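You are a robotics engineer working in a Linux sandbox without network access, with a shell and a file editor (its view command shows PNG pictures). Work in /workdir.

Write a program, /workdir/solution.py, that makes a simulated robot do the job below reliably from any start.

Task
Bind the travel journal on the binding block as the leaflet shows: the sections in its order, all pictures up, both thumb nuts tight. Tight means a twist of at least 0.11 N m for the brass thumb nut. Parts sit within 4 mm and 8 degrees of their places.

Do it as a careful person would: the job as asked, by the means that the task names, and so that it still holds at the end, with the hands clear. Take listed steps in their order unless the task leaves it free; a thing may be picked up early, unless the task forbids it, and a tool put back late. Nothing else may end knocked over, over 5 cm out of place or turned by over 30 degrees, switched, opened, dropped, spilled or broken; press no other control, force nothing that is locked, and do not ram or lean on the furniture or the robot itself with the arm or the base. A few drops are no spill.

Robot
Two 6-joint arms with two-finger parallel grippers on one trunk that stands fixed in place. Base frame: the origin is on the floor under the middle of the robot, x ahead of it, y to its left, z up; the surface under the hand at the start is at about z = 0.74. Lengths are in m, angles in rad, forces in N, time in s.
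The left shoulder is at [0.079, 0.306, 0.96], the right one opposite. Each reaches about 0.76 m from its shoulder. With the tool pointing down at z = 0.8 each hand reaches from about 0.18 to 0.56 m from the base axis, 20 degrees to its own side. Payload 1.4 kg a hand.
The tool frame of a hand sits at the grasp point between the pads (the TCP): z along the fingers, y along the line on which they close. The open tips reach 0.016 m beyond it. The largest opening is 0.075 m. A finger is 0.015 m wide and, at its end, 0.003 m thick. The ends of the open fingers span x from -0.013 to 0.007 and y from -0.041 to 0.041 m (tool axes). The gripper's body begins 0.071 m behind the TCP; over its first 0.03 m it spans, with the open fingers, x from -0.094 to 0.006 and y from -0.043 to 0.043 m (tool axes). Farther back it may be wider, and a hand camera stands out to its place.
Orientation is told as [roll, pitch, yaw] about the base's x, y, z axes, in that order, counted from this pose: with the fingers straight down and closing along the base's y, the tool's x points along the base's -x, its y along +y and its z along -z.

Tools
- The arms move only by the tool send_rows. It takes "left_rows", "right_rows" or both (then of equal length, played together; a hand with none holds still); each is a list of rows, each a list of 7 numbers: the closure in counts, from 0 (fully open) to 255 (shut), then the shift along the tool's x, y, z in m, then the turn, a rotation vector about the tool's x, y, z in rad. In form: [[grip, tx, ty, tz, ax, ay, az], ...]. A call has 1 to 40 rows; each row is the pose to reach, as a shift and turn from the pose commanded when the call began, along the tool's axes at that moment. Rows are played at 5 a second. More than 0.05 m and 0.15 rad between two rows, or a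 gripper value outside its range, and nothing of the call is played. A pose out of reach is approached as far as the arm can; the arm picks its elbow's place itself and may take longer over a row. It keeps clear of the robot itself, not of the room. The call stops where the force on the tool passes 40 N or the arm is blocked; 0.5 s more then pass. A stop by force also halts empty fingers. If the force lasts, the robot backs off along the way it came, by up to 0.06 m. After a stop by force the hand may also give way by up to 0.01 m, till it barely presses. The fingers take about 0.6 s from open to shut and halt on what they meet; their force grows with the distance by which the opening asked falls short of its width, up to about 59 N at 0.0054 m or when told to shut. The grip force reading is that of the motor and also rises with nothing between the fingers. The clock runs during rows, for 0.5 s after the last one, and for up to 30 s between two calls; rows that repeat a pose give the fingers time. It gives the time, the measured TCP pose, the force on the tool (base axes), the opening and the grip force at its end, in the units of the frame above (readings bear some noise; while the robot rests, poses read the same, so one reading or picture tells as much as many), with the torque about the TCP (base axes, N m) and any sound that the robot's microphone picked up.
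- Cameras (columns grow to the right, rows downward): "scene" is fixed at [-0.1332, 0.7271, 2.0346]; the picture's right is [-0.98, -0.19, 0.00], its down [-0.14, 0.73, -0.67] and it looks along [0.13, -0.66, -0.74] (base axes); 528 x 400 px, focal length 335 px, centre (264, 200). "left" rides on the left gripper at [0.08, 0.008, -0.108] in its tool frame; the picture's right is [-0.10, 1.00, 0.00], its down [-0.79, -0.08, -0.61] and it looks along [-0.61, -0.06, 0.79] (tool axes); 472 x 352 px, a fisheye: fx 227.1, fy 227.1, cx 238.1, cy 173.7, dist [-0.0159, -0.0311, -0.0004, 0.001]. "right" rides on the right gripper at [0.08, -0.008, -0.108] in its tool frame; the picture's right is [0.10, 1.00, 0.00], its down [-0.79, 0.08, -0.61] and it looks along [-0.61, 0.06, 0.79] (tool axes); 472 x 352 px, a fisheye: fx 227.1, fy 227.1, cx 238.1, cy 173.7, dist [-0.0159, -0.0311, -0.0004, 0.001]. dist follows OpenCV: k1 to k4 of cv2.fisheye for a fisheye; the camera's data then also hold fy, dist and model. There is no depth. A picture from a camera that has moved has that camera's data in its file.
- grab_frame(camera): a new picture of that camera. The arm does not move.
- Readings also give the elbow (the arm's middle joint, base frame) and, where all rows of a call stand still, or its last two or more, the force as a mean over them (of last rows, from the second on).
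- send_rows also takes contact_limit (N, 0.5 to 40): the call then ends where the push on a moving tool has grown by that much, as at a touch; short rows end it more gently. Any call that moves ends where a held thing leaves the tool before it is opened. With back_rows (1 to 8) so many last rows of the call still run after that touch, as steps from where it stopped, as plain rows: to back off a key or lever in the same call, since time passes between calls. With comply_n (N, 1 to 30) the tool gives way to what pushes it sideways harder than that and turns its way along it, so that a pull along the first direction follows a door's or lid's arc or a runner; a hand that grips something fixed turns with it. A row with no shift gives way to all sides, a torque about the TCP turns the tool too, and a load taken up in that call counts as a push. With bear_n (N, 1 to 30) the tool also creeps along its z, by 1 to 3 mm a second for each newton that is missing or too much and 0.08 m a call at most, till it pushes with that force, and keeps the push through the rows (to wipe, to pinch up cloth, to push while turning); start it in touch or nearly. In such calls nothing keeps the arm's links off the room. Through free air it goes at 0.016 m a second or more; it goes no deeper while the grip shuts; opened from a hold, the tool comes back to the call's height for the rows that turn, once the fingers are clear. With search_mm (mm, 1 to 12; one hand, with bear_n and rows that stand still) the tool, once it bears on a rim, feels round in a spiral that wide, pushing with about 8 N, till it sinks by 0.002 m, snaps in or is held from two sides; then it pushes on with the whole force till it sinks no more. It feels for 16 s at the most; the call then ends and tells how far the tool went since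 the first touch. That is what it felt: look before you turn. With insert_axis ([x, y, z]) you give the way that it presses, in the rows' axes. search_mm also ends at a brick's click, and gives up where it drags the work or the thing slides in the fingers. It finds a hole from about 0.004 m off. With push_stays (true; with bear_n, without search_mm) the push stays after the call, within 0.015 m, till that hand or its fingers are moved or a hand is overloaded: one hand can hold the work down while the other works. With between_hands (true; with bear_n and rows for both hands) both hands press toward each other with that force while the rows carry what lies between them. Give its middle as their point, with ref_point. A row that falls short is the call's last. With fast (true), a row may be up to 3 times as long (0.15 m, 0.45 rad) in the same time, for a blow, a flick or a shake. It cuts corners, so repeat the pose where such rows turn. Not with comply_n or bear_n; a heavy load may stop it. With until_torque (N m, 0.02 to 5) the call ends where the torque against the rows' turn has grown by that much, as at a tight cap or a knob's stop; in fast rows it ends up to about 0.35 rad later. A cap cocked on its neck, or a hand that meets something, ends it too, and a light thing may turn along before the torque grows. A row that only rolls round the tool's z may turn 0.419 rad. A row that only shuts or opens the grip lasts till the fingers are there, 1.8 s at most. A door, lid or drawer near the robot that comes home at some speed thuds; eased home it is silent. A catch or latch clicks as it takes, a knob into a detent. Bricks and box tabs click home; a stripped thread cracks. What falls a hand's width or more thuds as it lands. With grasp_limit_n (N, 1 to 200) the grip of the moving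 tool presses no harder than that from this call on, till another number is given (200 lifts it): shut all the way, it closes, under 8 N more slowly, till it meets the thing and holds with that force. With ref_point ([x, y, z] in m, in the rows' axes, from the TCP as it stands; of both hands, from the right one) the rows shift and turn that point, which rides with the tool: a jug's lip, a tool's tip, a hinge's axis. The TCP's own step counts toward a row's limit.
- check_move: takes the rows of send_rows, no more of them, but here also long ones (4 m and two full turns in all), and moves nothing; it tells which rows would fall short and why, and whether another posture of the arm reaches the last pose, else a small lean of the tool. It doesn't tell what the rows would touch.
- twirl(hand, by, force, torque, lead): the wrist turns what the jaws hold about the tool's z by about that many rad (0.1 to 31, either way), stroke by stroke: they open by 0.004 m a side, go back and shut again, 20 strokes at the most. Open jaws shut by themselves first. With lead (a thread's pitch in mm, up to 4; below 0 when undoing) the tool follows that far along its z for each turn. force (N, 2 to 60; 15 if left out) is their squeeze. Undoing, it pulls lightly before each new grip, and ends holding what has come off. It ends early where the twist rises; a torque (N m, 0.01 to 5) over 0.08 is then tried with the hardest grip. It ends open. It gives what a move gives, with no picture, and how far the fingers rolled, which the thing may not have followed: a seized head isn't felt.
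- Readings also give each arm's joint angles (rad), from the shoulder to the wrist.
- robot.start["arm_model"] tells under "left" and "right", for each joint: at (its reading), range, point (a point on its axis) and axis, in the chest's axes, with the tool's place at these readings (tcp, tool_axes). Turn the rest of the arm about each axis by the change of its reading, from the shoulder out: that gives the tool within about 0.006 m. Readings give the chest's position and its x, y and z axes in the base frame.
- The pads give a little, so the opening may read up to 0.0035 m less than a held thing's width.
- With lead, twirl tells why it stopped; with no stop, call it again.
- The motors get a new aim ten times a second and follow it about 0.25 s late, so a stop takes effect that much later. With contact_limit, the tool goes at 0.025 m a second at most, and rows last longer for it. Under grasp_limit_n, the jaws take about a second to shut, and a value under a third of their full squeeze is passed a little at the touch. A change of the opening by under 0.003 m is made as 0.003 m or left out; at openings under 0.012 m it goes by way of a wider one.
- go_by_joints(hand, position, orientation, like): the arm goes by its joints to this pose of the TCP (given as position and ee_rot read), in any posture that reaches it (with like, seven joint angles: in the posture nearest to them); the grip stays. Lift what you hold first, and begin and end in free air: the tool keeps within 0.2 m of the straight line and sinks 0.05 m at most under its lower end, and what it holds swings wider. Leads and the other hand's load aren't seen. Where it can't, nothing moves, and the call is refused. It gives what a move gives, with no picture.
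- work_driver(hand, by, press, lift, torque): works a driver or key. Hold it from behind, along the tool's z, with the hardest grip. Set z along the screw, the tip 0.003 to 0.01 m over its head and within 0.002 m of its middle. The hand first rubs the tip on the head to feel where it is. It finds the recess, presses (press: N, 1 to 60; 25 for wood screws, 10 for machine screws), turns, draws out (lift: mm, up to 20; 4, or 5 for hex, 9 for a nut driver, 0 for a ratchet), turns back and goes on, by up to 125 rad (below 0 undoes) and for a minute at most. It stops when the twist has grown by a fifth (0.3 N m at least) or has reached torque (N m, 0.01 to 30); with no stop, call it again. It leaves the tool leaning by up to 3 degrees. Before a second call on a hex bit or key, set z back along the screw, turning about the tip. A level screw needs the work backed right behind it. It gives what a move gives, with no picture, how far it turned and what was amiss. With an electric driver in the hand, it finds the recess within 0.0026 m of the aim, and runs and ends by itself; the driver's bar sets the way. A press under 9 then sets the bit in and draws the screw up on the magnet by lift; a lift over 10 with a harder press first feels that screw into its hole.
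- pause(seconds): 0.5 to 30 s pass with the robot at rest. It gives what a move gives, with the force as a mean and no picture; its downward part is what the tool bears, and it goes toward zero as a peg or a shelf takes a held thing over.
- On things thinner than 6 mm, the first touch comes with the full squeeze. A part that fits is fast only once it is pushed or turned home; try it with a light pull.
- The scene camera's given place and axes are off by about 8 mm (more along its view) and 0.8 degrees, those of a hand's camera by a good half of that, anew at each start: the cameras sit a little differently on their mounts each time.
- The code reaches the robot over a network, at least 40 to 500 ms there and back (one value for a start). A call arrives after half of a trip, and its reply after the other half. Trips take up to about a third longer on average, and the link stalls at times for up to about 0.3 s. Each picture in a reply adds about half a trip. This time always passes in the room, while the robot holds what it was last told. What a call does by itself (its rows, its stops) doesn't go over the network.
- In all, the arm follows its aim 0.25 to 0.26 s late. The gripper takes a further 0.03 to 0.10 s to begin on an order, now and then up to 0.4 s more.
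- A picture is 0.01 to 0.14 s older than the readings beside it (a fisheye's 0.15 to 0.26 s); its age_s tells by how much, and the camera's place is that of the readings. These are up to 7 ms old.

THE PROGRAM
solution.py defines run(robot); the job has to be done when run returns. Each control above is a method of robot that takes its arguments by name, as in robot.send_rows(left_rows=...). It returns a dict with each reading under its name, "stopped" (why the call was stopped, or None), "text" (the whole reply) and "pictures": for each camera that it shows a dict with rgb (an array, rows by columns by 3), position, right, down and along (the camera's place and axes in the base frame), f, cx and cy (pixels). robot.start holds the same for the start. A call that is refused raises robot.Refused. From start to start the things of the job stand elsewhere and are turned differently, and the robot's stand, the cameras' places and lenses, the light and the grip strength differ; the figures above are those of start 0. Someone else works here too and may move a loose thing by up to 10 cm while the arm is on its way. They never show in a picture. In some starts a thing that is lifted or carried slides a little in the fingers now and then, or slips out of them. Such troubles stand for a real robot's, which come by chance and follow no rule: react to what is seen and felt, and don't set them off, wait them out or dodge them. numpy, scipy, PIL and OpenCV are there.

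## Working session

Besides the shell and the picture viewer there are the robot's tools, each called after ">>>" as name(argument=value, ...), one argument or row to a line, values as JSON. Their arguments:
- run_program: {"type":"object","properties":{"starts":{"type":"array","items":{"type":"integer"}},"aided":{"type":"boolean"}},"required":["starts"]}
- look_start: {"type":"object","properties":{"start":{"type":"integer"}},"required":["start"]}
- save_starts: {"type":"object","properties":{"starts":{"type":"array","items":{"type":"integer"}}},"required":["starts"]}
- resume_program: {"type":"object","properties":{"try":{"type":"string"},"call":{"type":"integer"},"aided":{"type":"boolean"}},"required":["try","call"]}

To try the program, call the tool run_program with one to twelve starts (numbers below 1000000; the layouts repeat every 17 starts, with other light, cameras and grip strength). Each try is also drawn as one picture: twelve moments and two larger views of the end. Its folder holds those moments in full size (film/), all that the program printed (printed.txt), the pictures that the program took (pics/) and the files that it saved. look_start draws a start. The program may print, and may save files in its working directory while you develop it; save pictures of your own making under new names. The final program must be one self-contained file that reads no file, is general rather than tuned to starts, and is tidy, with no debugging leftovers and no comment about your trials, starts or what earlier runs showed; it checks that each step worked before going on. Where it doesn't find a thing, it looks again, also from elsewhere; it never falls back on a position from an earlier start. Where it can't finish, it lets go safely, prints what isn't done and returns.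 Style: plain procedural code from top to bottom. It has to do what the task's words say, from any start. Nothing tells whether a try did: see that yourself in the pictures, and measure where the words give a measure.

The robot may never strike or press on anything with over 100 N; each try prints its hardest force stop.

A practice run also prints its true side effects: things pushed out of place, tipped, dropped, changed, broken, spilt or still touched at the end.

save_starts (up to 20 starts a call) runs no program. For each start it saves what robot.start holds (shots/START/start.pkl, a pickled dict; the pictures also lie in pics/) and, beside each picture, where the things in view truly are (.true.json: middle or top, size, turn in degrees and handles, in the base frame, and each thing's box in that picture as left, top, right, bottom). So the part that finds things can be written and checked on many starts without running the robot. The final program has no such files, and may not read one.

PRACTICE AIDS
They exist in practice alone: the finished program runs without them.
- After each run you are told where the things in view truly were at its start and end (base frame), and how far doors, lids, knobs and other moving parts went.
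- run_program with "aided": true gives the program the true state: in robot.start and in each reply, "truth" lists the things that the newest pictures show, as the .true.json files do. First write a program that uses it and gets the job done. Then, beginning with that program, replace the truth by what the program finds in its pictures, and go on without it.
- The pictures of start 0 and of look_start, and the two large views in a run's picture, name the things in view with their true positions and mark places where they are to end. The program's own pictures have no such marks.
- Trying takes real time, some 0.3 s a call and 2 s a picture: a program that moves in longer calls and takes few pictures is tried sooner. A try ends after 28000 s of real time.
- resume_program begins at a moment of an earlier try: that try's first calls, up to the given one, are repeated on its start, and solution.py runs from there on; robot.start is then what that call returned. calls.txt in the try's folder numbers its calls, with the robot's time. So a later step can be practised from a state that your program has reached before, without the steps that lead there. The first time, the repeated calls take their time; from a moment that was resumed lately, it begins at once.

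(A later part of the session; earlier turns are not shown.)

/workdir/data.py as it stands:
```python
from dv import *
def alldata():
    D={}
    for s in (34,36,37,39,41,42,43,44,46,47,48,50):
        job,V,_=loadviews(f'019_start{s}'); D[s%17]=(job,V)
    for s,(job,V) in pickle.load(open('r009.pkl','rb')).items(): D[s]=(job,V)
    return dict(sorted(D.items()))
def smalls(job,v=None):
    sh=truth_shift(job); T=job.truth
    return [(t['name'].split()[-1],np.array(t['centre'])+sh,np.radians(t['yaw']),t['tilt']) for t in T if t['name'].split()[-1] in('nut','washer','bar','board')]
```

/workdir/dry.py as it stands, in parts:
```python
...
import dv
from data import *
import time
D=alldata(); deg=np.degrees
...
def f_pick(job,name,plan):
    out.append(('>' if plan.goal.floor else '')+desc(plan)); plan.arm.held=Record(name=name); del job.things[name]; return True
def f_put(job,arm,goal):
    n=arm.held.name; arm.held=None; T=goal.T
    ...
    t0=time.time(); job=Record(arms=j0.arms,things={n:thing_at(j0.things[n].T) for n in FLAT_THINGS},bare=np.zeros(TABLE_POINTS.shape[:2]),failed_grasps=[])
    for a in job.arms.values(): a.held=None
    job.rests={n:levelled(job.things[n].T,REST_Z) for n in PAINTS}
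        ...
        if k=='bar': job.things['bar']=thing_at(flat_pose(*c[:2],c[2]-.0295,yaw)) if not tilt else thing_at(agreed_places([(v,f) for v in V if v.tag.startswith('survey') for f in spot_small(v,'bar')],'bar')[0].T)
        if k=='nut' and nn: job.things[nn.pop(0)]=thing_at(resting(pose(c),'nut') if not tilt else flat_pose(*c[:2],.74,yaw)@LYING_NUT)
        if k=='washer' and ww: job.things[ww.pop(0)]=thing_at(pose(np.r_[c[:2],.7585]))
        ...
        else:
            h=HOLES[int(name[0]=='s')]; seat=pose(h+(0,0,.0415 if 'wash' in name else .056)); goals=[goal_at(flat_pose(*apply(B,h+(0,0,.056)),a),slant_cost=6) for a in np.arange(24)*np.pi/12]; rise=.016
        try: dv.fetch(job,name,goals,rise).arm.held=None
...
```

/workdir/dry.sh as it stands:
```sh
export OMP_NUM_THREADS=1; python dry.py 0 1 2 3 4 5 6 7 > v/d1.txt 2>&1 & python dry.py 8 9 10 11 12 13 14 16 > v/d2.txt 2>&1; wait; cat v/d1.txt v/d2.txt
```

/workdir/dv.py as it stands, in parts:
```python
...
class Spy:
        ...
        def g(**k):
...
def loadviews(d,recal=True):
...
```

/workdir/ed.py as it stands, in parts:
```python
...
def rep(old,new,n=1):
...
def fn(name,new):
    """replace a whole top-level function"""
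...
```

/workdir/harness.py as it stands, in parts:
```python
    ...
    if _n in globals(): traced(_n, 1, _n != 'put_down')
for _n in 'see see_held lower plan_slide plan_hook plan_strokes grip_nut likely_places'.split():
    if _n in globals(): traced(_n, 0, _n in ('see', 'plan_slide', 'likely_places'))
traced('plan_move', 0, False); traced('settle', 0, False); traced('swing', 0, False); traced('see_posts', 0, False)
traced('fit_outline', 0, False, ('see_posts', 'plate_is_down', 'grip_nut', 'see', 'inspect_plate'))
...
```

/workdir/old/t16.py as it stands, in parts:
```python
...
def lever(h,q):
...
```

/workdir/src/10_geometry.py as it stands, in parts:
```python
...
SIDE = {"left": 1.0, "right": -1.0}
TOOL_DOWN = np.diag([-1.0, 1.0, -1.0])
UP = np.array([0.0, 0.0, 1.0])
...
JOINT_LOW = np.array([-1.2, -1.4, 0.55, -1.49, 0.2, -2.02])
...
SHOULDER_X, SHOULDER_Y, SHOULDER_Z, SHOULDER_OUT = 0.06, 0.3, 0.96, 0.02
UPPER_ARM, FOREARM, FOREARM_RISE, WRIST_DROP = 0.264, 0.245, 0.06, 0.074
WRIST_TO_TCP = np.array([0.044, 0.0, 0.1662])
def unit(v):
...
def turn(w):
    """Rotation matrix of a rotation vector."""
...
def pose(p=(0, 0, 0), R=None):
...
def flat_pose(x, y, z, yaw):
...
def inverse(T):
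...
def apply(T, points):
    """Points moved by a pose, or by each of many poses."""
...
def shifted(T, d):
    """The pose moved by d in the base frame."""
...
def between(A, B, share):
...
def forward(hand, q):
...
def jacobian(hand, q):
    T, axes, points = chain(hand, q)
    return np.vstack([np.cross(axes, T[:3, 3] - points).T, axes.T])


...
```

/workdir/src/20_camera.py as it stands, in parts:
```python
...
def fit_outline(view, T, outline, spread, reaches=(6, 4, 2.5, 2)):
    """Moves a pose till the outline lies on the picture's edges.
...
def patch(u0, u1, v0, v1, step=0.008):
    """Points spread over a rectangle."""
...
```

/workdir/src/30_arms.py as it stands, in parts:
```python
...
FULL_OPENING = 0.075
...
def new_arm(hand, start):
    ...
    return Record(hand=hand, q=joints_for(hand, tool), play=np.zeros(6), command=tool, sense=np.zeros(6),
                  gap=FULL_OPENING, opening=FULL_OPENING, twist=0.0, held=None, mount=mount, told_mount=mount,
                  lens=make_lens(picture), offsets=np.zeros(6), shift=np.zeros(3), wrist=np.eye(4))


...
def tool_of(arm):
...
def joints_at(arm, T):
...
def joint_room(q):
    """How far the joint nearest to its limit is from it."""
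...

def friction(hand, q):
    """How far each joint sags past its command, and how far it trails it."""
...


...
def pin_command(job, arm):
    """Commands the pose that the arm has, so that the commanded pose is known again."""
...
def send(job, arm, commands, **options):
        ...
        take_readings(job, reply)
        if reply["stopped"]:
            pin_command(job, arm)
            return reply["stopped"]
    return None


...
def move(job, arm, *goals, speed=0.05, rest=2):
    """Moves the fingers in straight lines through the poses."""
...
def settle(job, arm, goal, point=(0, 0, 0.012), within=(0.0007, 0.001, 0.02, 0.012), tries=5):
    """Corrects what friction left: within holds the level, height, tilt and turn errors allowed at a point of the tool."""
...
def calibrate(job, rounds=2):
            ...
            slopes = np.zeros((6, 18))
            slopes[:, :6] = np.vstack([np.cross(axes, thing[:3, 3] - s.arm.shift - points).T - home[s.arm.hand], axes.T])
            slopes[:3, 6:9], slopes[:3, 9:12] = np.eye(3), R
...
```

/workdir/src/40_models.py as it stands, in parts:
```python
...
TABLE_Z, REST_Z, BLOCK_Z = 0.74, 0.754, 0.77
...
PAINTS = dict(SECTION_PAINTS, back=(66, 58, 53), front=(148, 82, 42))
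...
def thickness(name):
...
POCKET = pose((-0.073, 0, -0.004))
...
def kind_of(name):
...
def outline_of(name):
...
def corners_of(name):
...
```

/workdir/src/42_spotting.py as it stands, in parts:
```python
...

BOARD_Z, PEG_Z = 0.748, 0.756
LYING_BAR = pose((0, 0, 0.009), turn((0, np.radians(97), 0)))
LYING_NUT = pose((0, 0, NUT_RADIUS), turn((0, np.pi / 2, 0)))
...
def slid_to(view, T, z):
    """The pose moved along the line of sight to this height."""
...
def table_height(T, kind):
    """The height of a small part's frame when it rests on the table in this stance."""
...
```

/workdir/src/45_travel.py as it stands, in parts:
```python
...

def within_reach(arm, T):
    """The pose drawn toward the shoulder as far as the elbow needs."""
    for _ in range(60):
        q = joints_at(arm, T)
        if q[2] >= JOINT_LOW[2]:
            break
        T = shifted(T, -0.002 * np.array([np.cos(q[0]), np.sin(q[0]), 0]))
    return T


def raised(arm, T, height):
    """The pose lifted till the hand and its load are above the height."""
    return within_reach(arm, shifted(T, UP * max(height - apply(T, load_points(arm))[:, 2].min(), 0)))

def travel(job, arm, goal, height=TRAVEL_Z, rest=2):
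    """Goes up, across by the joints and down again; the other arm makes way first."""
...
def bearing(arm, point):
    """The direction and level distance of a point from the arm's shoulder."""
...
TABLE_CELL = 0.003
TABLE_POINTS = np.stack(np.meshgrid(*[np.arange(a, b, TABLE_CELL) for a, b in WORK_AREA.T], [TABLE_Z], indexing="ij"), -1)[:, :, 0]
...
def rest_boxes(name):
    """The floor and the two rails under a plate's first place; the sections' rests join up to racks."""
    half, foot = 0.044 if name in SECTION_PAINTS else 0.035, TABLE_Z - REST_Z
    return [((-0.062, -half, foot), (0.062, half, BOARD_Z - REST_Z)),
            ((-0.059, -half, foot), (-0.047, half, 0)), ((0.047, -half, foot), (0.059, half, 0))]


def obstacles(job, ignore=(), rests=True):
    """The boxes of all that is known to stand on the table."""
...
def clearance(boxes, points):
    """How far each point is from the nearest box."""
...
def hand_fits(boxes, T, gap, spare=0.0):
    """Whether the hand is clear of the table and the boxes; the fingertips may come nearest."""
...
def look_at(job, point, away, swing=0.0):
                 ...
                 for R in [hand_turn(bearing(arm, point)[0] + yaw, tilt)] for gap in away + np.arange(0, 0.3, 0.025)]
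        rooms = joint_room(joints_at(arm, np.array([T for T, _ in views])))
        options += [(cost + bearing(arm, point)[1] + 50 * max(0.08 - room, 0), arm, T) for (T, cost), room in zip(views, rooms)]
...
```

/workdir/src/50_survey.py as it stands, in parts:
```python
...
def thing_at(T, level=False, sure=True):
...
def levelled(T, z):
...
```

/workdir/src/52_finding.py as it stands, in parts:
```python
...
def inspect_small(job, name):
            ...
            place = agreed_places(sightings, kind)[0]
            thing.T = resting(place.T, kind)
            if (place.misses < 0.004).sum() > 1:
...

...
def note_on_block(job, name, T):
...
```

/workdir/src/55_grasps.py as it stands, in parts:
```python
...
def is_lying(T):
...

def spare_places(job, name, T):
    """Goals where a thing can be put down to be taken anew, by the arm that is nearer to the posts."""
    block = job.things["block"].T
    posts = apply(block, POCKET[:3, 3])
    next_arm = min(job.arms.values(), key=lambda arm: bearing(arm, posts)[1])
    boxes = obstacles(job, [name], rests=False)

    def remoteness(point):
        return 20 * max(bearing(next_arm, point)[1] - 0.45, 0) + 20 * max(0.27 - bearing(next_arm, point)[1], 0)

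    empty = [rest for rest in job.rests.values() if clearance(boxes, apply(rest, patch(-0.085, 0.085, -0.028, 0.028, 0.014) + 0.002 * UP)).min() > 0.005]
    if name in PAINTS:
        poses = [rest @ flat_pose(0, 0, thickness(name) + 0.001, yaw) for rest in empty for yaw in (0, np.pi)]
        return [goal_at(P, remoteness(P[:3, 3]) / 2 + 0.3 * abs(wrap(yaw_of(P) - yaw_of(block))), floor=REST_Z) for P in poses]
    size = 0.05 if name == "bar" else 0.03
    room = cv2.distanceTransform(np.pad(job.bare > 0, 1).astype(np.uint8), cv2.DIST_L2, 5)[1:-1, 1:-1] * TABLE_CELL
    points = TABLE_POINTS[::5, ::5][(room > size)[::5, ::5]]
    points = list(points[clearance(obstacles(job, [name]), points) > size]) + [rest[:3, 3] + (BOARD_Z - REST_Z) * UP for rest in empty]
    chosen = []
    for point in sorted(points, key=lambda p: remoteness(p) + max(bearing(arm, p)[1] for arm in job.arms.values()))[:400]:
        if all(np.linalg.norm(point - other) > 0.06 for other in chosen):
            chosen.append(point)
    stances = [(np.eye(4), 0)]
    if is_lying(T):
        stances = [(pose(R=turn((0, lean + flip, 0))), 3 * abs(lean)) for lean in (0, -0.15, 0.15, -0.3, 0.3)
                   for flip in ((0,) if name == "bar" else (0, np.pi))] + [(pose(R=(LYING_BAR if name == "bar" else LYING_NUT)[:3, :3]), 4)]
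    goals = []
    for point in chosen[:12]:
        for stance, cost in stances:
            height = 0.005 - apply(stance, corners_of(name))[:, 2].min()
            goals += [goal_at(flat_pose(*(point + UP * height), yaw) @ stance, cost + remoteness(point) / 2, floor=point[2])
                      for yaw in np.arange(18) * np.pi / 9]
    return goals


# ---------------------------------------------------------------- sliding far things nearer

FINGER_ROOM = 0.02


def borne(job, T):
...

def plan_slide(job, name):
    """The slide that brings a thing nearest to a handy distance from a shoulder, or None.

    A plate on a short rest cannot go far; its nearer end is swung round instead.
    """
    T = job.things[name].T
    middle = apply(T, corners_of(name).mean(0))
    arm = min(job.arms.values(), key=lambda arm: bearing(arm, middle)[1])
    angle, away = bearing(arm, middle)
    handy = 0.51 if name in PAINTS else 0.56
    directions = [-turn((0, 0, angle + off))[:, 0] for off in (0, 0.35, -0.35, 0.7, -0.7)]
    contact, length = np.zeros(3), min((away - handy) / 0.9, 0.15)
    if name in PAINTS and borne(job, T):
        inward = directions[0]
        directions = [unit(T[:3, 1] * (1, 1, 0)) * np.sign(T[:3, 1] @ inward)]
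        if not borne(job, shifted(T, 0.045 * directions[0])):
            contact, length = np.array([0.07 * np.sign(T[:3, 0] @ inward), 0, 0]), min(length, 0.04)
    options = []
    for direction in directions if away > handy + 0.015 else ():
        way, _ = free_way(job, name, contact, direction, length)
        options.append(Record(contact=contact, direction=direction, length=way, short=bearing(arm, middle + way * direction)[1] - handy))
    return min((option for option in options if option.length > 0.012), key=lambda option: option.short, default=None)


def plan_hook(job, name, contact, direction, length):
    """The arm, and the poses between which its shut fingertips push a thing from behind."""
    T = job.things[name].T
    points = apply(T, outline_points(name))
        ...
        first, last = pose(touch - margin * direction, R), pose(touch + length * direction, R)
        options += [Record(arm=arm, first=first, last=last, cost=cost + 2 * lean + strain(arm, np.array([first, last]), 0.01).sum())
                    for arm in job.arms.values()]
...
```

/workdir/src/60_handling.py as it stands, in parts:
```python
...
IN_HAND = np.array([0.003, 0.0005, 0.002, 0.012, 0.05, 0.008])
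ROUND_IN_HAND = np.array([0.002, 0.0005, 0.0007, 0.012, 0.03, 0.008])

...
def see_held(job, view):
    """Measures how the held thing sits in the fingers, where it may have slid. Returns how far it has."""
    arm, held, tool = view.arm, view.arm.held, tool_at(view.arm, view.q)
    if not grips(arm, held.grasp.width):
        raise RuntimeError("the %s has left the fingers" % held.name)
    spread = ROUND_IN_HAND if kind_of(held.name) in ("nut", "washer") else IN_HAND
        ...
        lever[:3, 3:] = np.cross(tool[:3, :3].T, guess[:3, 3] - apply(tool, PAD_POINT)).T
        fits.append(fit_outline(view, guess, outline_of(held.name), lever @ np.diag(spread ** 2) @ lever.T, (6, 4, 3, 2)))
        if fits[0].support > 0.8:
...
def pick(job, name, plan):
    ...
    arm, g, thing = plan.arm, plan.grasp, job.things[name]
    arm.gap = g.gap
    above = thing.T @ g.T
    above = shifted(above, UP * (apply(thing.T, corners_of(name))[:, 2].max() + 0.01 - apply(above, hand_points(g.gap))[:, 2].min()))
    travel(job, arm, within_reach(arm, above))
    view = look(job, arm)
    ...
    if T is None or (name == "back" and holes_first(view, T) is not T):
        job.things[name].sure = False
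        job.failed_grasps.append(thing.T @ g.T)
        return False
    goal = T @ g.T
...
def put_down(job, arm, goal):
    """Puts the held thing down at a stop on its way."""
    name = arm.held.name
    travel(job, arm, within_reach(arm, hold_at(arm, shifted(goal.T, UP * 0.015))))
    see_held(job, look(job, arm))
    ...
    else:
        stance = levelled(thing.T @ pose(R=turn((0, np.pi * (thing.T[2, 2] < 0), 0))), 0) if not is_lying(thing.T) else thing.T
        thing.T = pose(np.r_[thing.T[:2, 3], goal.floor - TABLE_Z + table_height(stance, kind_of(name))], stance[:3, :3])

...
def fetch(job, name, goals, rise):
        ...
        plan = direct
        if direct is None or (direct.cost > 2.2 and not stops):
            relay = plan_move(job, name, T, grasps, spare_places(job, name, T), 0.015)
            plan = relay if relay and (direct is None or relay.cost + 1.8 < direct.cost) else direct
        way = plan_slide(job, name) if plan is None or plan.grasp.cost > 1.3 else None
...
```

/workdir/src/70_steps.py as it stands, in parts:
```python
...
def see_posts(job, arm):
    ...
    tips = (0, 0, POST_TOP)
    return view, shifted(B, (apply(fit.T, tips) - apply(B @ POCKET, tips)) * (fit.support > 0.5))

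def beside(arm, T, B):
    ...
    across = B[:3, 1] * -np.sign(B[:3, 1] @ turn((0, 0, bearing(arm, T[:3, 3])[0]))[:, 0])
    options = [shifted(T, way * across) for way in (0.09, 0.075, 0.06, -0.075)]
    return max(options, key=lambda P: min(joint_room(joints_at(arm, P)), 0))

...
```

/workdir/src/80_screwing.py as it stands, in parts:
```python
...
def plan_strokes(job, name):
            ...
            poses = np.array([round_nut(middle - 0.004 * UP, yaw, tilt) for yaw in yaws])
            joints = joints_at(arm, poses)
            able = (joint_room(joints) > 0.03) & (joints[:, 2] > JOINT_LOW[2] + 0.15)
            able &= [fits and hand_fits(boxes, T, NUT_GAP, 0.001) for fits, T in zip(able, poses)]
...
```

```bash
cd /workdir; cp -r src old/src_020; cat > e1.py <<'EOF'
from ed import *
fn('chain','''
def about(axis, angles):
    """Rotation matrices about one of the three axes."""
    R = np.tile(np.eye(3), np.shape(angles) + (1, 1))
    i, j = (axis + 1) % 3, (axis + 2) % 3
    R[..., i, i] = R[..., j, j] = np.cos(angles)
    R[..., j, i], R[..., i, j] = np.sin(angles), -np.sin(angles)
    return R


def chain(hand, q):
    """Tool poses for joint angles, and each joint's axis and a point on it."""
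    R = about(2, q[..., 0])
    base = np.array([SHOULDER_X, SIDE[hand] * SHOULDER_Y, SHOULDER_Z])
    across = R[..., 1]
    shoulder = base + R[..., 0] * SHOULDER_OUT
    R = R @ about(1, q[..., 1])
    elbow = shoulder + R[..., 2] * UPPER_ARM
    R = R @ about(1, q[..., 2] - np.pi / 2)
    wrist = elbow + R @ (FOREARM, 0, FOREARM_RISE)
    R = R @ about(1, q[..., 3] - np.pi / 2)
    centre = wrist - R[..., 2] * WRIST_DROP
    swing = -R[..., 0]
    R = R @ about(0, np.pi / 2 - q[..., 4]) @ about(2, -q[..., 5]) @ TOOL_DOWN
    T = np.tile(np.eye(4), q.shape[:-1] + (1, 1))
    T[..., :3, :3], T[..., :3, 3] = R, centre + R @ WRIST_TO_TCP
    return T, [UP, across, across, across, swing, R[..., 2]], [base, shoulder, elbow, wrist, centre, centre]
''')
rep('''    T, axes, points = chain(hand, q)
    return np.vstack([np.cross(axes, T[:3, 3] - points).T, axes.T])''','''    T, axes, points = chain(hand, q)
    return np.vstack([np.cross(axes, T[:3, 3] - points).T, np.transpose(axes)])''')
rep("- home[s.arm.hand], axes.T])","- home[s.arm.hand], np.transpose(axes)])")
rep("gap=FULL_OPENING, opening=FULL_OPENING, twist=0.0,","gap=FULL_OPENING, opening=FULL_OPENING, twist=0.0, berth=0.022,")
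rep('''def friction(hand, q):''','''def body_room(arm, q, gap=FULL_OPENING):
    """How far the hand may still come toward the robot's crossbeam and shoulders."""
    tips = gap / 2 + 0.0035
    corners = [(x, side * y, z) for side in (1, -1) for x, y, z in (
        (0.006, tips, 0.016), (-0.006, tips, 0.016), (0.006, tips + 0.014, -0.035), (-0.114, 0.045, -0.035), (0.095, 0.012, -0.121),
        (-0.053, 0.063, -0.054), (0.001, 0.063, -0.054), (-0.053, 0.063, -0.067), (0.001, 0.063, -0.067))]
    x, y, z = np.moveaxis(apply(forward(arm.hand, q), corners), -1, 0)
    beam = np.linalg.norm(np.maximum([x - 0.149, np.abs(y) - 0.426, np.abs(z - 0.8245) - 0.0285], 0), axis=0)
    shoulder = np.linalg.norm([x - SHOULDER_X, np.abs(y) - SHOULDER_Y, np.maximum(z - 1.0, 0)], axis=0) - 0.05
    return np.minimum(beam, shoulder).min(-1) - arm.berth


def room_at(arm, poses, gap=FULL_OPENING):
    """The joint angles for many poses, and the room that is left there; a millimetre from the body counts as 0.02 rad."""
    q = joints_at(arm, poses)
    room = joint_room(q)
    near = (poses[..., 0, 3] < 0.35) & (room > -0.1)
    room[near] = np.minimum(room[near], 20 * body_room(arm, q[near], gap))
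    return q, room


def friction(hand, q):''')
rep('''        if reply["stopped"]:
            pin_command(job, arm)
            return reply["stopped"]
''','''        if reply["stopped"] or "out of reach" in reply["text"]:
            arm.berth += 0.003 * ("robot's body" in reply["text"])
            pin_command(job, arm)
            return reply["stopped"] or "a pose was out of reach"
''')
fn('within_reach','''
def within_reach(arm, T):
    """The pose drawn toward the shoulder as far as the elbow needs, or away from the robot's body."""
    for _ in range(60):
        q = joints_at(arm, T)
        if q[2] < JOINT_LOW[2]:
            T = shifted(T, -0.002 * np.array([np.cos(q[0]), np.sin(q[0]), 0]))
        elif T[0, 3] < 0.35 and body_room(arm, q, max(arm.gap, arm.opening)) < -0.002:
            T = shifted(T, (0.002, 0, 0))
        else:
            break
    return T
''')
rep("rooms = joint_room(joints_at(arm, np.array([T for T, _ in views])))","_, rooms = room_at(arm, np.array([T for T, _ in views]))")
fn('strain','''
def strain(arm, poses, rise, gap=FULL_OPENING):
    """What it costs the arm to be at these poses and a little above them; infinite where it cannot."""
    joints, room = room_at(arm, np.array([shifted(poses, UP * z) for z in (0, rise)]), gap)
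    room, bend = room.min(0), joints[..., 2].min(0) - JOINT_LOW[2]
    across = np.maximum(-SIDE[arm.hand] * joints[0, ..., 0] - 0.85, 0)
    return np.where(room < 0, np.inf, 0.6 * np.exp(-np.abs(bend) / 0.25) + 0.5 * np.exp(-np.abs(room) / 0.1) + 12 * across)
''')
rep("strain(arm, np.array([first, last]), 0.01).sum())","strain(arm, np.array([first, last]), 0.01, 0).sum())")
rep('''            joints = joints_at(arm, poses)
            able = (joint_room(joints) > 0.03) & (joints[:, 2] > JOINT_LOW[2] + 0.15)''','''            joints, room = room_at(arm, poses, NUT_GAP)
            able = (room > 0.03) & (joints[:, 2] > JOINT_LOW[2] + 0.15)''')
rep("options = [shifted(T, way * across) for way in (0.09, 0.075, 0.06, -0.075)]\n    return max(options, key=lambda P: min(joint_room(joints_at(arm, P)), 0))",
    "options = np.array([shifted(T, way * across) for way in (0.09, 0.075, 0.06, -0.075)])\n    return within_reach(arm, options[np.minimum(room_at(arm, options)[1], 0).argmax()])")
# rest floor
rep("BOARD_Z, PEG_Z = 0.748, 0.756","TRAY_Z, BOARD_Z, PEG_Z = 0.744, 0.748, 0.756")
rep("(0.062, half, BOARD_Z - REST_Z)","(0.062, half, TRAY_Z - REST_Z)")
fn('resting','''
def resting(job, T, kind):
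    """A small part's pose, moved to the nearest height at which such a part rests there."""
    floors = (TABLE_Z, BOARD_Z, PEG_Z) if kind == "washer" else (TABLE_Z, BOARD_Z)
    if any((np.abs(apply(inverse(rest), T[:3, 3])[:2]) < rest_boxes(name)[0][1][:2]).all() for name, rest in job.rests.items()):
        floors = (TRAY_Z, REST_Z)
    steps = np.array(floors) - TABLE_Z + table_height(T, kind) - T[2, 3]
    step = steps[np.abs(steps).argmin()]
    return shifted(T, UP * step) if abs(step) < 0.0045 else T
''')
rep("resting(place.T, kind)","resting(job, place.T, kind)")
fn('spare_places','''
def spare_places(job, name, T):
    """Goals where a thing can be put down to be taken anew; those between the arms come first."""
    boxes = obstacles(job, [name], rests=False)
    empty = [rest for rest in job.rests.values() if clearance(boxes, apply(rest, patch(-0.085, 0.085, -0.028, 0.028, 0.014) + 0.002 * UP)).min() > 0.005]
    if name in PAINTS:
        return [goal_at(rest @ flat_pose(0, 0, thickness(name) + 0.001, yaw), floor=REST_Z) for rest in empty for yaw in (0, np.pi)]
    size = 0.05 if name == "bar" else 0.03
    room = cv2.distanceTransform(np.pad(job.bare > 0, 1).astype(np.uint8), cv2.DIST_L2, 5)[1:-1, 1:-1] * TABLE_CELL
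    points = TABLE_POINTS[::4, ::4][(room > size)[::4, ::4]]
    points = list(points[clearance(obstacles(job, [name]), points) > size]) + [rest[:3, 3] + (TRAY_Z - REST_Z) * UP for rest in empty]
    chosen = []
    for point in sorted(points, key=lambda p: np.hypot(p[0] - 0.35, p[1]))[:600]:
        if point[0] > 0.24 and all(np.linalg.norm(point - other) > 0.05 for other in chosen):
            chosen.append(point)
    stances = [(np.eye(4), 0)]
    if is_lying(T):
        stances = [(pose(R=turn((0, lean + flip, 0))), 3 * abs(lean)) for lean in (0, -0.15, 0.15, -0.3, 0.3)
                   for flip in ((0,) if name == "bar" else (0, np.pi))] + [(pose(R=(LYING_BAR if name == "bar" else LYING_NUT)[:3, :3]), 4)]
    goals = []
    for point in chosen[:14]:
        for stance, cost in stances:
            height = 0.005 - apply(stance, corners_of(name))[:, 2].min()
            goals += [goal_at(flat_pose(*(point + UP * height), yaw) @ stance, cost + np.hypot(point[0] - 0.35, point[1]), floor=point[2])
                      for yaw in np.arange(18) * np.pi / 9]
    return goals


def upright(T):
    """The pose that a thing takes when it is stood down from this one."""
    return levelled(T @ pose(R=turn((0, np.pi * (T[2, 2] < 0), 0))), T[2, 3])


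def stops_for(job, name, T, goals, rise):
    """The spare places, each with what it will cost to go on from there to one of the goals."""
    stops = spare_places(job, name, T)
    if not stops:
        return stops
    grasps = grasps_for(name, np.eye(4))
    holds, onward = np.array([g.T for g in grasps]), np.full(len(stops), 7.0)
    places, index = np.unique(np.round([upright(stop.T)[:2].ravel() for stop in stops], 2), axis=0, return_index=True, return_inverse=True)[1:]
    starts = np.array([upright(stops[k].T) for k in places])
    for arm in job.arms.values():
        ends = [g.cost for g in grasps] + arrival_costs(arm, grasps, goals, rise).min(1)
        best = np.argsort(ends)[:60]
        onward = np.minimum(onward, (ends[best] + strain(arm, starts[:, None] @ holds[best], 0.015)).min(1)[index.ravel()])
    for stop, cost in zip(stops, onward):
        stop.cost += 1.3 + (4 if is_lying(stop.T) else cost)
    return stops
''')
fn('plan_move','''
def arrival_costs(arm, grasps, goals, rise):
    """What it costs the arm to be at each goal with each grasp."""
    poses = np.array([goal.T for goal in goals]) @ np.array([[g.T] for g in grasps])
    slants = np.array([[max(abs(g.tilt) - 0.3, 0)] for g in grasps]) * [goal.slant_cost for goal in goals]
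    return strain(arm, poses, rise) + slants + [goal.cost for goal in goals]


def plan_move(job, name, T, grasps, goals, rise, arms=None):
    """The cheapest arm, grasp and goal that take a thing from pose T (None if it is held) to one of the goals, or None."""
    if not goals or not grasps:
        return None
    arms = arms or list(job.arms.values())
    holds = np.array([g.T for g in grasps])
    own_costs = np.array([g.cost for g in grasps]) + (0 if T is None else doubts(job, name, T, grasps))
    costs = np.full((len(arms), len(grasps), len(goals)), np.inf)
    for k, arm in enumerate(arms):
        first = own_costs + (0 if T is None else strain(arm, T @ holds, 0.015))
        able = np.flatnonzero(np.isfinite(first))
        if len(able):
            costs[k, able] = first[able, None] + arrival_costs(arm, [grasps[i] for i in able], goals, rise)
    boxes, fitting, tests = obstacles(job, [name]), {}, 0
    first_boxes = obstacles(job) if name == "bar" else boxes
    for index in np.argsort(costs, axis=None)[:np.isfinite(costs).sum()]:
        k, i, j = np.unravel_index(index, costs.shape)
        if i not in fitting:
            fitting[i] = T is None or hand_fits(first_boxes, T @ holds[i], grasps[i].gap)
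        tests += fitting[i]
        if fitting[i] and hand_fits(boxes, goals[j].T @ holds[i], grasps[i].gap):
            return Record(arm=arms[k], grasp=grasps[i], goal=goals[j], cost=costs[k, i, j])
        if tests > 3000:
            break
    return None
''')
rep('''        if direct is None or (direct.cost > 2.2 and not stops):
            relay = plan_move(job, name, T, grasps, spare_places(job, name, T), 0.015)
            plan = relay if relay and (direct is None or relay.cost + 1.8 < direct.cost) else direct''','''        if direct is None or (direct.cost > 2 and stops < 2):
            relay = plan_move(job, name, T, grasps, stops_for(job, name, T, goals, rise), 0.015)
            plan = relay if relay and (direct is None or relay.cost < direct.cost) else direct''')
rep('''        stance = levelled(thing.T @ pose(R=turn((0, np.pi * (thing.T[2, 2] < 0), 0))), 0) if not is_lying(thing.T) else thing.T
        thing.T = pose(np.r_[thing.T[:2, 3], goal.floor - TABLE_Z + table_height(stance, kind_of(name))], stance[:3, :3])''','''        stance = thing.T if is_lying(thing.T) else upright(thing.T)
        height = goal.floor - TABLE_Z + table_height(stance, kind_of(name))
        job.things[name] = thing_at(shifted(stance, UP * (height - stance[2, 3])), sure=not is_lying(arm_origin))''')
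rep('''    name = arm.held.name
    travel(job, arm, within_reach(arm, hold_at(arm, shifted(goal.T, UP * 0.015))))''','''    name, arm_origin = arm.held.name, arm.held.origin
    travel(job, arm, within_reach(arm, hold_at(arm, shifted(goal.T, UP * 0.015))))''')
rep("arm_origin","origin",2)
# outward slides
fn('plan_slide','''
def plan_slide(job, name):
    """The slide that brings a thing nearest to a handy distance from the robot, or None.

    A plate on a short rest cannot go far; one of its ends is swung round instead.
    """
    T = job.things[name].T
    middle = apply(T, corners_of(name).mean(0))
    arm = min(job.arms.values(), key=lambda arm: bearing(arm, middle)[1])

    def shortfall(point):
        return max(bearing(arm, point)[1] - (0.51 if name in PAINTS else 0.56), 0.243 - point[0])

    angle = 0.0 if middle[0] < 0.243 else bearing(arm, middle)[0] + np.pi
    directions = [turn((0, 0, angle + off))[:, 0] for off in (0, 0.35, -0.35, 0.7, -0.7)]
    contact, length = np.zeros(3), min(shortfall(middle) / 0.9, 0.15)
    if name in PAINTS and borne(job, T):
        wanted = directions[0]
        directions = [unit(T[:3, 1] * (1, 1, 0)) * np.sign(T[:3, 1] @ wanted)]
        if not borne(job, shifted(T, min(length, 0.045) * directions[0])):
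            contact, length = np.array([0.07 * np.sign(T[:3, 0] @ wanted), 0, 0]), min(length, 0.04)
    options = []
    for direction in directions if shortfall(middle) > 0.01 else ():
        way, _ = free_way(job, name, contact, direction, length)
        options.append(Record(contact=contact, direction=direction, length=way, short=shortfall(middle + way * direction)))
    return min((option for option in options if option.length > 0.008), key=lambda option: option.short, default=None)
''')
rep("FINGER_ROOM = 0.02","FINGER_ROOM = 0.018")
# in-hand height stays as felt
rep('''        fits.append(fit_outline(view, guess, outline_of(held.name), lever @ np.diag(spread ** 2) @ lever.T, (6, 4, 3, 2)))''','''        covariance = lever @ np.diag(spread ** 2) @ lever.T
        if held.name not in PAINTS:
            guess = slid_to(view, guess, (tool @ held.T)[2, 3])
            covariance -= np.outer(covariance[2], covariance[2]) / (covariance[2, 2] + 1e-9)
        fits.append(fit_outline(view, guess, outline_of(held.name), covariance, (6, 4, 3, 2)))''')
rep('''    """Measures how the held thing sits in the fingers, where it may have slid. Returns how far it has."""''','''    """Measures how the held thing sits in the fingers, where it may have slid. Returns how far it has.

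    A small part looks the same when it is nearer and higher, so its height is kept as it was felt.
    """''')
rep("ROUND_IN_HAND = np.array([0.002, 0.0005, 0.0007, 0.012, 0.03, 0.008])","ROUND_IN_HAND = np.array([0.002, 0.0005, 0.002, 0.012, 0.03, 0.008])")
fn('set_bar','''
def feel_bar(job, arm, seat):
    """Stands the held bar on the block beside its pocket, which tells how low it sits in the fingers."""
    spot = pose((0.014, 0, -POCKET[2, 3])) @ seat
    travel(job, arm, hold_at(arm, shifted(job.things["block"].T @ spot, UP * 0.022)))
    _, B, seen = look_at_block(job, arm)
    if not seen:
        job.things["block"].sure = False
        raise RuntimeError("the block is not where it was")
    T = levelled(B, BLOCK_Z) @ spot
    move(job, arm, hold_at(arm, shifted(T, UP * 0.006)), rest=0)
    too_high = lower(job, arm, shifted(T, UP * -0.005), (0, 0, 0)) - 0.005
    arm.held.T[:3, 3] -= too_high * tool_of(arm)[2, :3]
    move(job, arm, hold_at(arm, shifted(T, UP * 0.005)), speed=0.03, rest=0)


def set_bar(job):
    seats = [POCKET, POCKET @ flat_pose(0, 0, 0, np.pi)]
    goals = [goal_at(job.things["block"].T @ seat, slant_cost=2) for seat in seats]
    plan = fetch(job, "bar", goals, 0.03)
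    arm, seat = plan.arm, seats[[goal is plan.goal for goal in goals].index(True)]
    for attempt, retry in enumerate(RETRIES * 0.5):
        if attempt % 3 == 0:
            feel_bar(job, arm, seat)
        T = job.things["block"].T @ seat
        move(job, arm, hold_at(arm, shifted(T, UP * 0.008)), speed=0.03)
        for _ in range(2):
            view, B, _ = look_at_block(job, arm)
            T = shifted(slid_to(view, B @ seat, T[2, 3]), retry_offset(view, T[:3, 3], retry))
            above = hold_at(arm, shifted(T, UP * 0.0065))
            settle(job, arm, above, arm.held.T[:3, 3], (0.0004, 0.0012, 0.025, 0.01), tries=4)
        if lower(job, arm, shifted(T, UP * -0.002), (0, 0, 0)) < 0.0033:
            break
        lift(job, arm, 0.006)
    else:
        raise RuntimeError("the bar does not go into its pocket")
    let_go(job, arm)
    if not bar_is_seated(job):
        raise RuntimeError("the bar is not in its pocket")
    note_on_block(job, "bar", POCKET)
''')
rep('''    return view, shifted(B, (apply(fit.T, tips) - apply(B @ POCKET, tips)) * (fit.support > 0.5))''','''    B = shifted(B, (apply(fit.T, tips) - apply(B @ POCKET, tips)) * (fit.support > 0.5))
    return view, between(B, job.things["block"].T, 0.35)''')
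# a grasp counts as failed till it has worked
rep('''    arm.gap = g.gap
    above = thing.T @ g.T
''','''    arm.gap = g.gap
    above = thing.T @ g.T
    job.failed_grasps.append(above)
''')
rep('''        job.things[name].sure = False
        job.failed_grasps.append(thing.T @ g.T)
''','''        job.things[name].sure = False
''')
rep('''        job.things[name].sure = False
        job.failed_grasps.append(goal)
''','''        job.things[name].sure = False
''')
rep('''    del job.things[name]
    lift(job, arm, 0.02, speed=0.04)''','''    del job.things[name], job.failed_grasps[-1]
    lift(job, arm, 0.02, speed=0.04)''')
EOF
python e1.py; sed -i "s/resting(pose(c),'nut')/resting(job,pose(c),'nut')/; s/slant_cost=6/slant_cost=9/; s/for a in job.arms.values(): a.held=None/for a in job.arms.values(): a.held=None; a.berth=0.022/" dry.py
sed -i "s/^from data import \*/from data import */" dry.py
python - <<'EOF'
s=open('/workdir/data.py').read()
s=s.replace("    return dict(sorted","    job,V,_=loadviews('020_start5'); job.truth=V[-1].truth if 0 else first_truth(V); job.things={n:thing_at(T) for n,T in [v for v in V if v.n>38][0].things.items()}; D[5]=(job,V[:17])\n    return dict(sorted") if 0 else s
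EOF
bash dry.sh
```

```text
0 te:hook:green105/18 hook:blue122/30 hook:teal140/54 L1.8 | pi:hook:pink55/21 R0.9 | fr:R3.7[u73,t-33,r6] | wa:>R2.5[u0,t0,r0] (0.32,0.05) L1.7 | wa:>R2.1 (0.32,0.05) L1.1 | nu:>R2.8[u0,t10,r0] (0.38,-0.05) L1.1 | nu:>R2.0 (0.32,0.05) L0.6 | lt35:2.2 | lt21:2.5 3s
1 nu:>R3.5[u0,t45,r0] (0.34,-0.07) L0.4 | lt0:4.1 | lt0:4.1 2s
2 te:hook:green80/0 hook:blue85/9 hook:teal90/30 L1.8 | pi:hook:pink85/24 R1.5 | fr:L3.9[u-73,t39,r6] | wa:>R2.2 (0.36,0.01) L1.2 | wa:>R1.7 (0.36,0.01) L0.6 | nu:>R2.1 (0.36,0.01) L0.8 | nu:>R2.9[u0,t43,r0] (0.36,0.01) L0.3 | lt28:2.3 | lt14:3.6 3s
3 fr:R3.3[u33,t39,r-6] | wa:>R1.4 (0.35,0.00) L0.3 | wa:>R1.4 (0.35,0.00) L0.3 | nu:>R1.6 (0.35,0.00) L0.1 | nu:>R1.9 (0.35,0.00) L0.0 | lt0:4.1 | lt0:4.1 2s
4 ba:hook:bar15/NONE FAIL | wa:>R1.5 (0.32,-0.04) L1.3 | wa:>R1.8 (0.32,-0.04) L1.2 | nu:>R1.4 (0.32,-0.04) L0.1 | lt0:4.1 | lt0:4.1 5s
5 ye:hook:teal15/0 hook:blue20/0 hook:green25/0 hook:yello35/42 L0.1 | or:hook:orang40/45 R0.9 | lt0:4.1 | lt0:4.1 2s
6 lt0:4.1 | lt0:4.1 1s
7 te:hook:green55/0 hook:blue65/3 hook:teal75/21 L0.7 | pi:hook:pink60/15 R1.4 | fr:R5.1[u73,t39,r-9] | wa:>R1.9 (0.34,-0.06) L1.3 | wa:>R1.6 (0.34,-0.06) L0.9 | nu:>R1.9 (0.39,0.04) L0.5 | nu:>R1.5 (0.39,0.04) L0.1 | lt21:2.6 | lt7:4.0 3s
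8 ba:>R2.8[u0,t-32,r0] (0.35,0.22) L0.0 | te:hook:green70/0 hook:blue80/3 hook:teal85/24 L0.3 | pi:hook:pink100/24 R2.0 | wa:>R1.4 (0.32,-0.02) L0.7 | wa:>R1.4 (0.32,-0.02) L0.6 | nu:>R2.5[u0,t37,r0] (0.32,-0.02) L0.1 | nu:>R2.5[u0,t37,r0] (0.32,-0.02) L0.0 | lt0:4.1 | lt0:4.1 3s
9 ba:R4.9[u0,t56,r0] | pi:>R3.0[u33,t-33,r0] L0.2 | wa:>R1.4 (0.33,-0.03) L0.5 | wa:>R1.4 (0.33,-0.03) L0.5 | nu:>R1.4 (0.33,-0.03) L0.0 | lt0:4.1 | lt0:4.1 2s
10 ba:>R4.4[u0,t40,r0] (0.41,0.18) L0.1 | te:hook:green65/0 hook:blue75/3 hook:teal80/24 L0.3 | pi:hook:pink90/21 R1.8 | fr:L3.8[u-73,t39,r6] | wa:>R1.5 (0.37,0.04) L0.4 | wa:>R1.5 (0.37,0.04) L0.3 | nu:>R2.5[u0,t30,r0] (0.37,0.04) L0.1 | nu:>R3.0[u0,t43,r0] (0.37,0.04) L0.1 | lt7:4.0 | lt0:4.1 3s
11 ba:hook:back15/36 L1.3 | pu:>R2.5[u0,t-24,r0] R0.6 | re:>R2.3[u-18,t-12,r0] R0.6 | or:hook:orang25/42 >R2.9[u0,t-33,r0] R0.6 | nu:>R2.6[u0,t43,r0] (0.29,-0.01) R0.1 | lt0:4.1 | lt0:4.1 3s
12 ba:>R3.8[u0,t8,r0] (0.32,-0.31) R2.2 | wa:>R1.4 (0.37,0.02) L0.3 | wa:>R1.4 (0.37,0.02) L0.3 | nu:>R1.4 (0.37,0.02) L0.0 | nu:>R2.4[u0,t37,r0] (0.37,0.02) L0.0 | lt0:4.1 | lt0:4.1 3s
13 ba:R2.5[u0,t56,r0] | te:hook:green65/0 hook:blue75/3 hook:teal80/24 L0.6 | pi:hook:pink105/24 R1.9 | fr:hook:front40/33 L2.1 | wa:>R1.6 (0.35,-0.01) L0.7 | wa:>R1.4 (0.35,-0.01) L0.3 | nu:>R1.6 (0.35,-0.01) L0.3 | nu:>R2.8[u0,t43,r0] (0.35,-0.01) L0.1 | lt14:3.5 | lt7:4.0 3s
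14 lt0:4.1 | lt0:4.1 1s
16 ba:R2.9[u0,t48,r0] | wa:>R1.4 (0.36,-0.04) L0.4 | wa:>R1.4 (0.36,-0.04) L0.4 | nu:>R1.5 (0.36,-0.04) L0.0 | lt0:4.1 | lt0:4.1 2s
```

```bash
cd /workdir && ls && wc -l src/*.py
```

```text
__pycache__
ba.py
build.py
camtrue.pkl
cols.pkl
crop.py
data.py
dev.py
dry.py
dry.sh
dv.py
e1.py
ed.py
fingercal.py
fingercal2.py
fingerdata.pkl
harness.py
hd.py
keep.py
keep2.py
kin.py
lay.pkl
lay.py
lg.py
mont.py
obs.pkl
old
oor.py
pics
r009.pkl
rect.pkl
runs
shots
sight.pkl
solution.py
src
start0
t1.py
t2.py
t3.py
t4.py
t5.py
t6.py
tips.py
tr.sh
truth.py
v
vis.py
   154 src/10_geometry.py
   297 src/20_camera.py
   267 src/30_arms.py
   219 src/40_models.py
   153 src/42_spotting.py
   162 src/45_travel.py
   144 src/50_survey.py
   175 src/52_finding.py
   290 src/55_grasps.py
   192 src/60_handling.py
   195 src/70_steps.py
    86 src/80_screwing.py
    38 src/90_run.py
  2372 total
```

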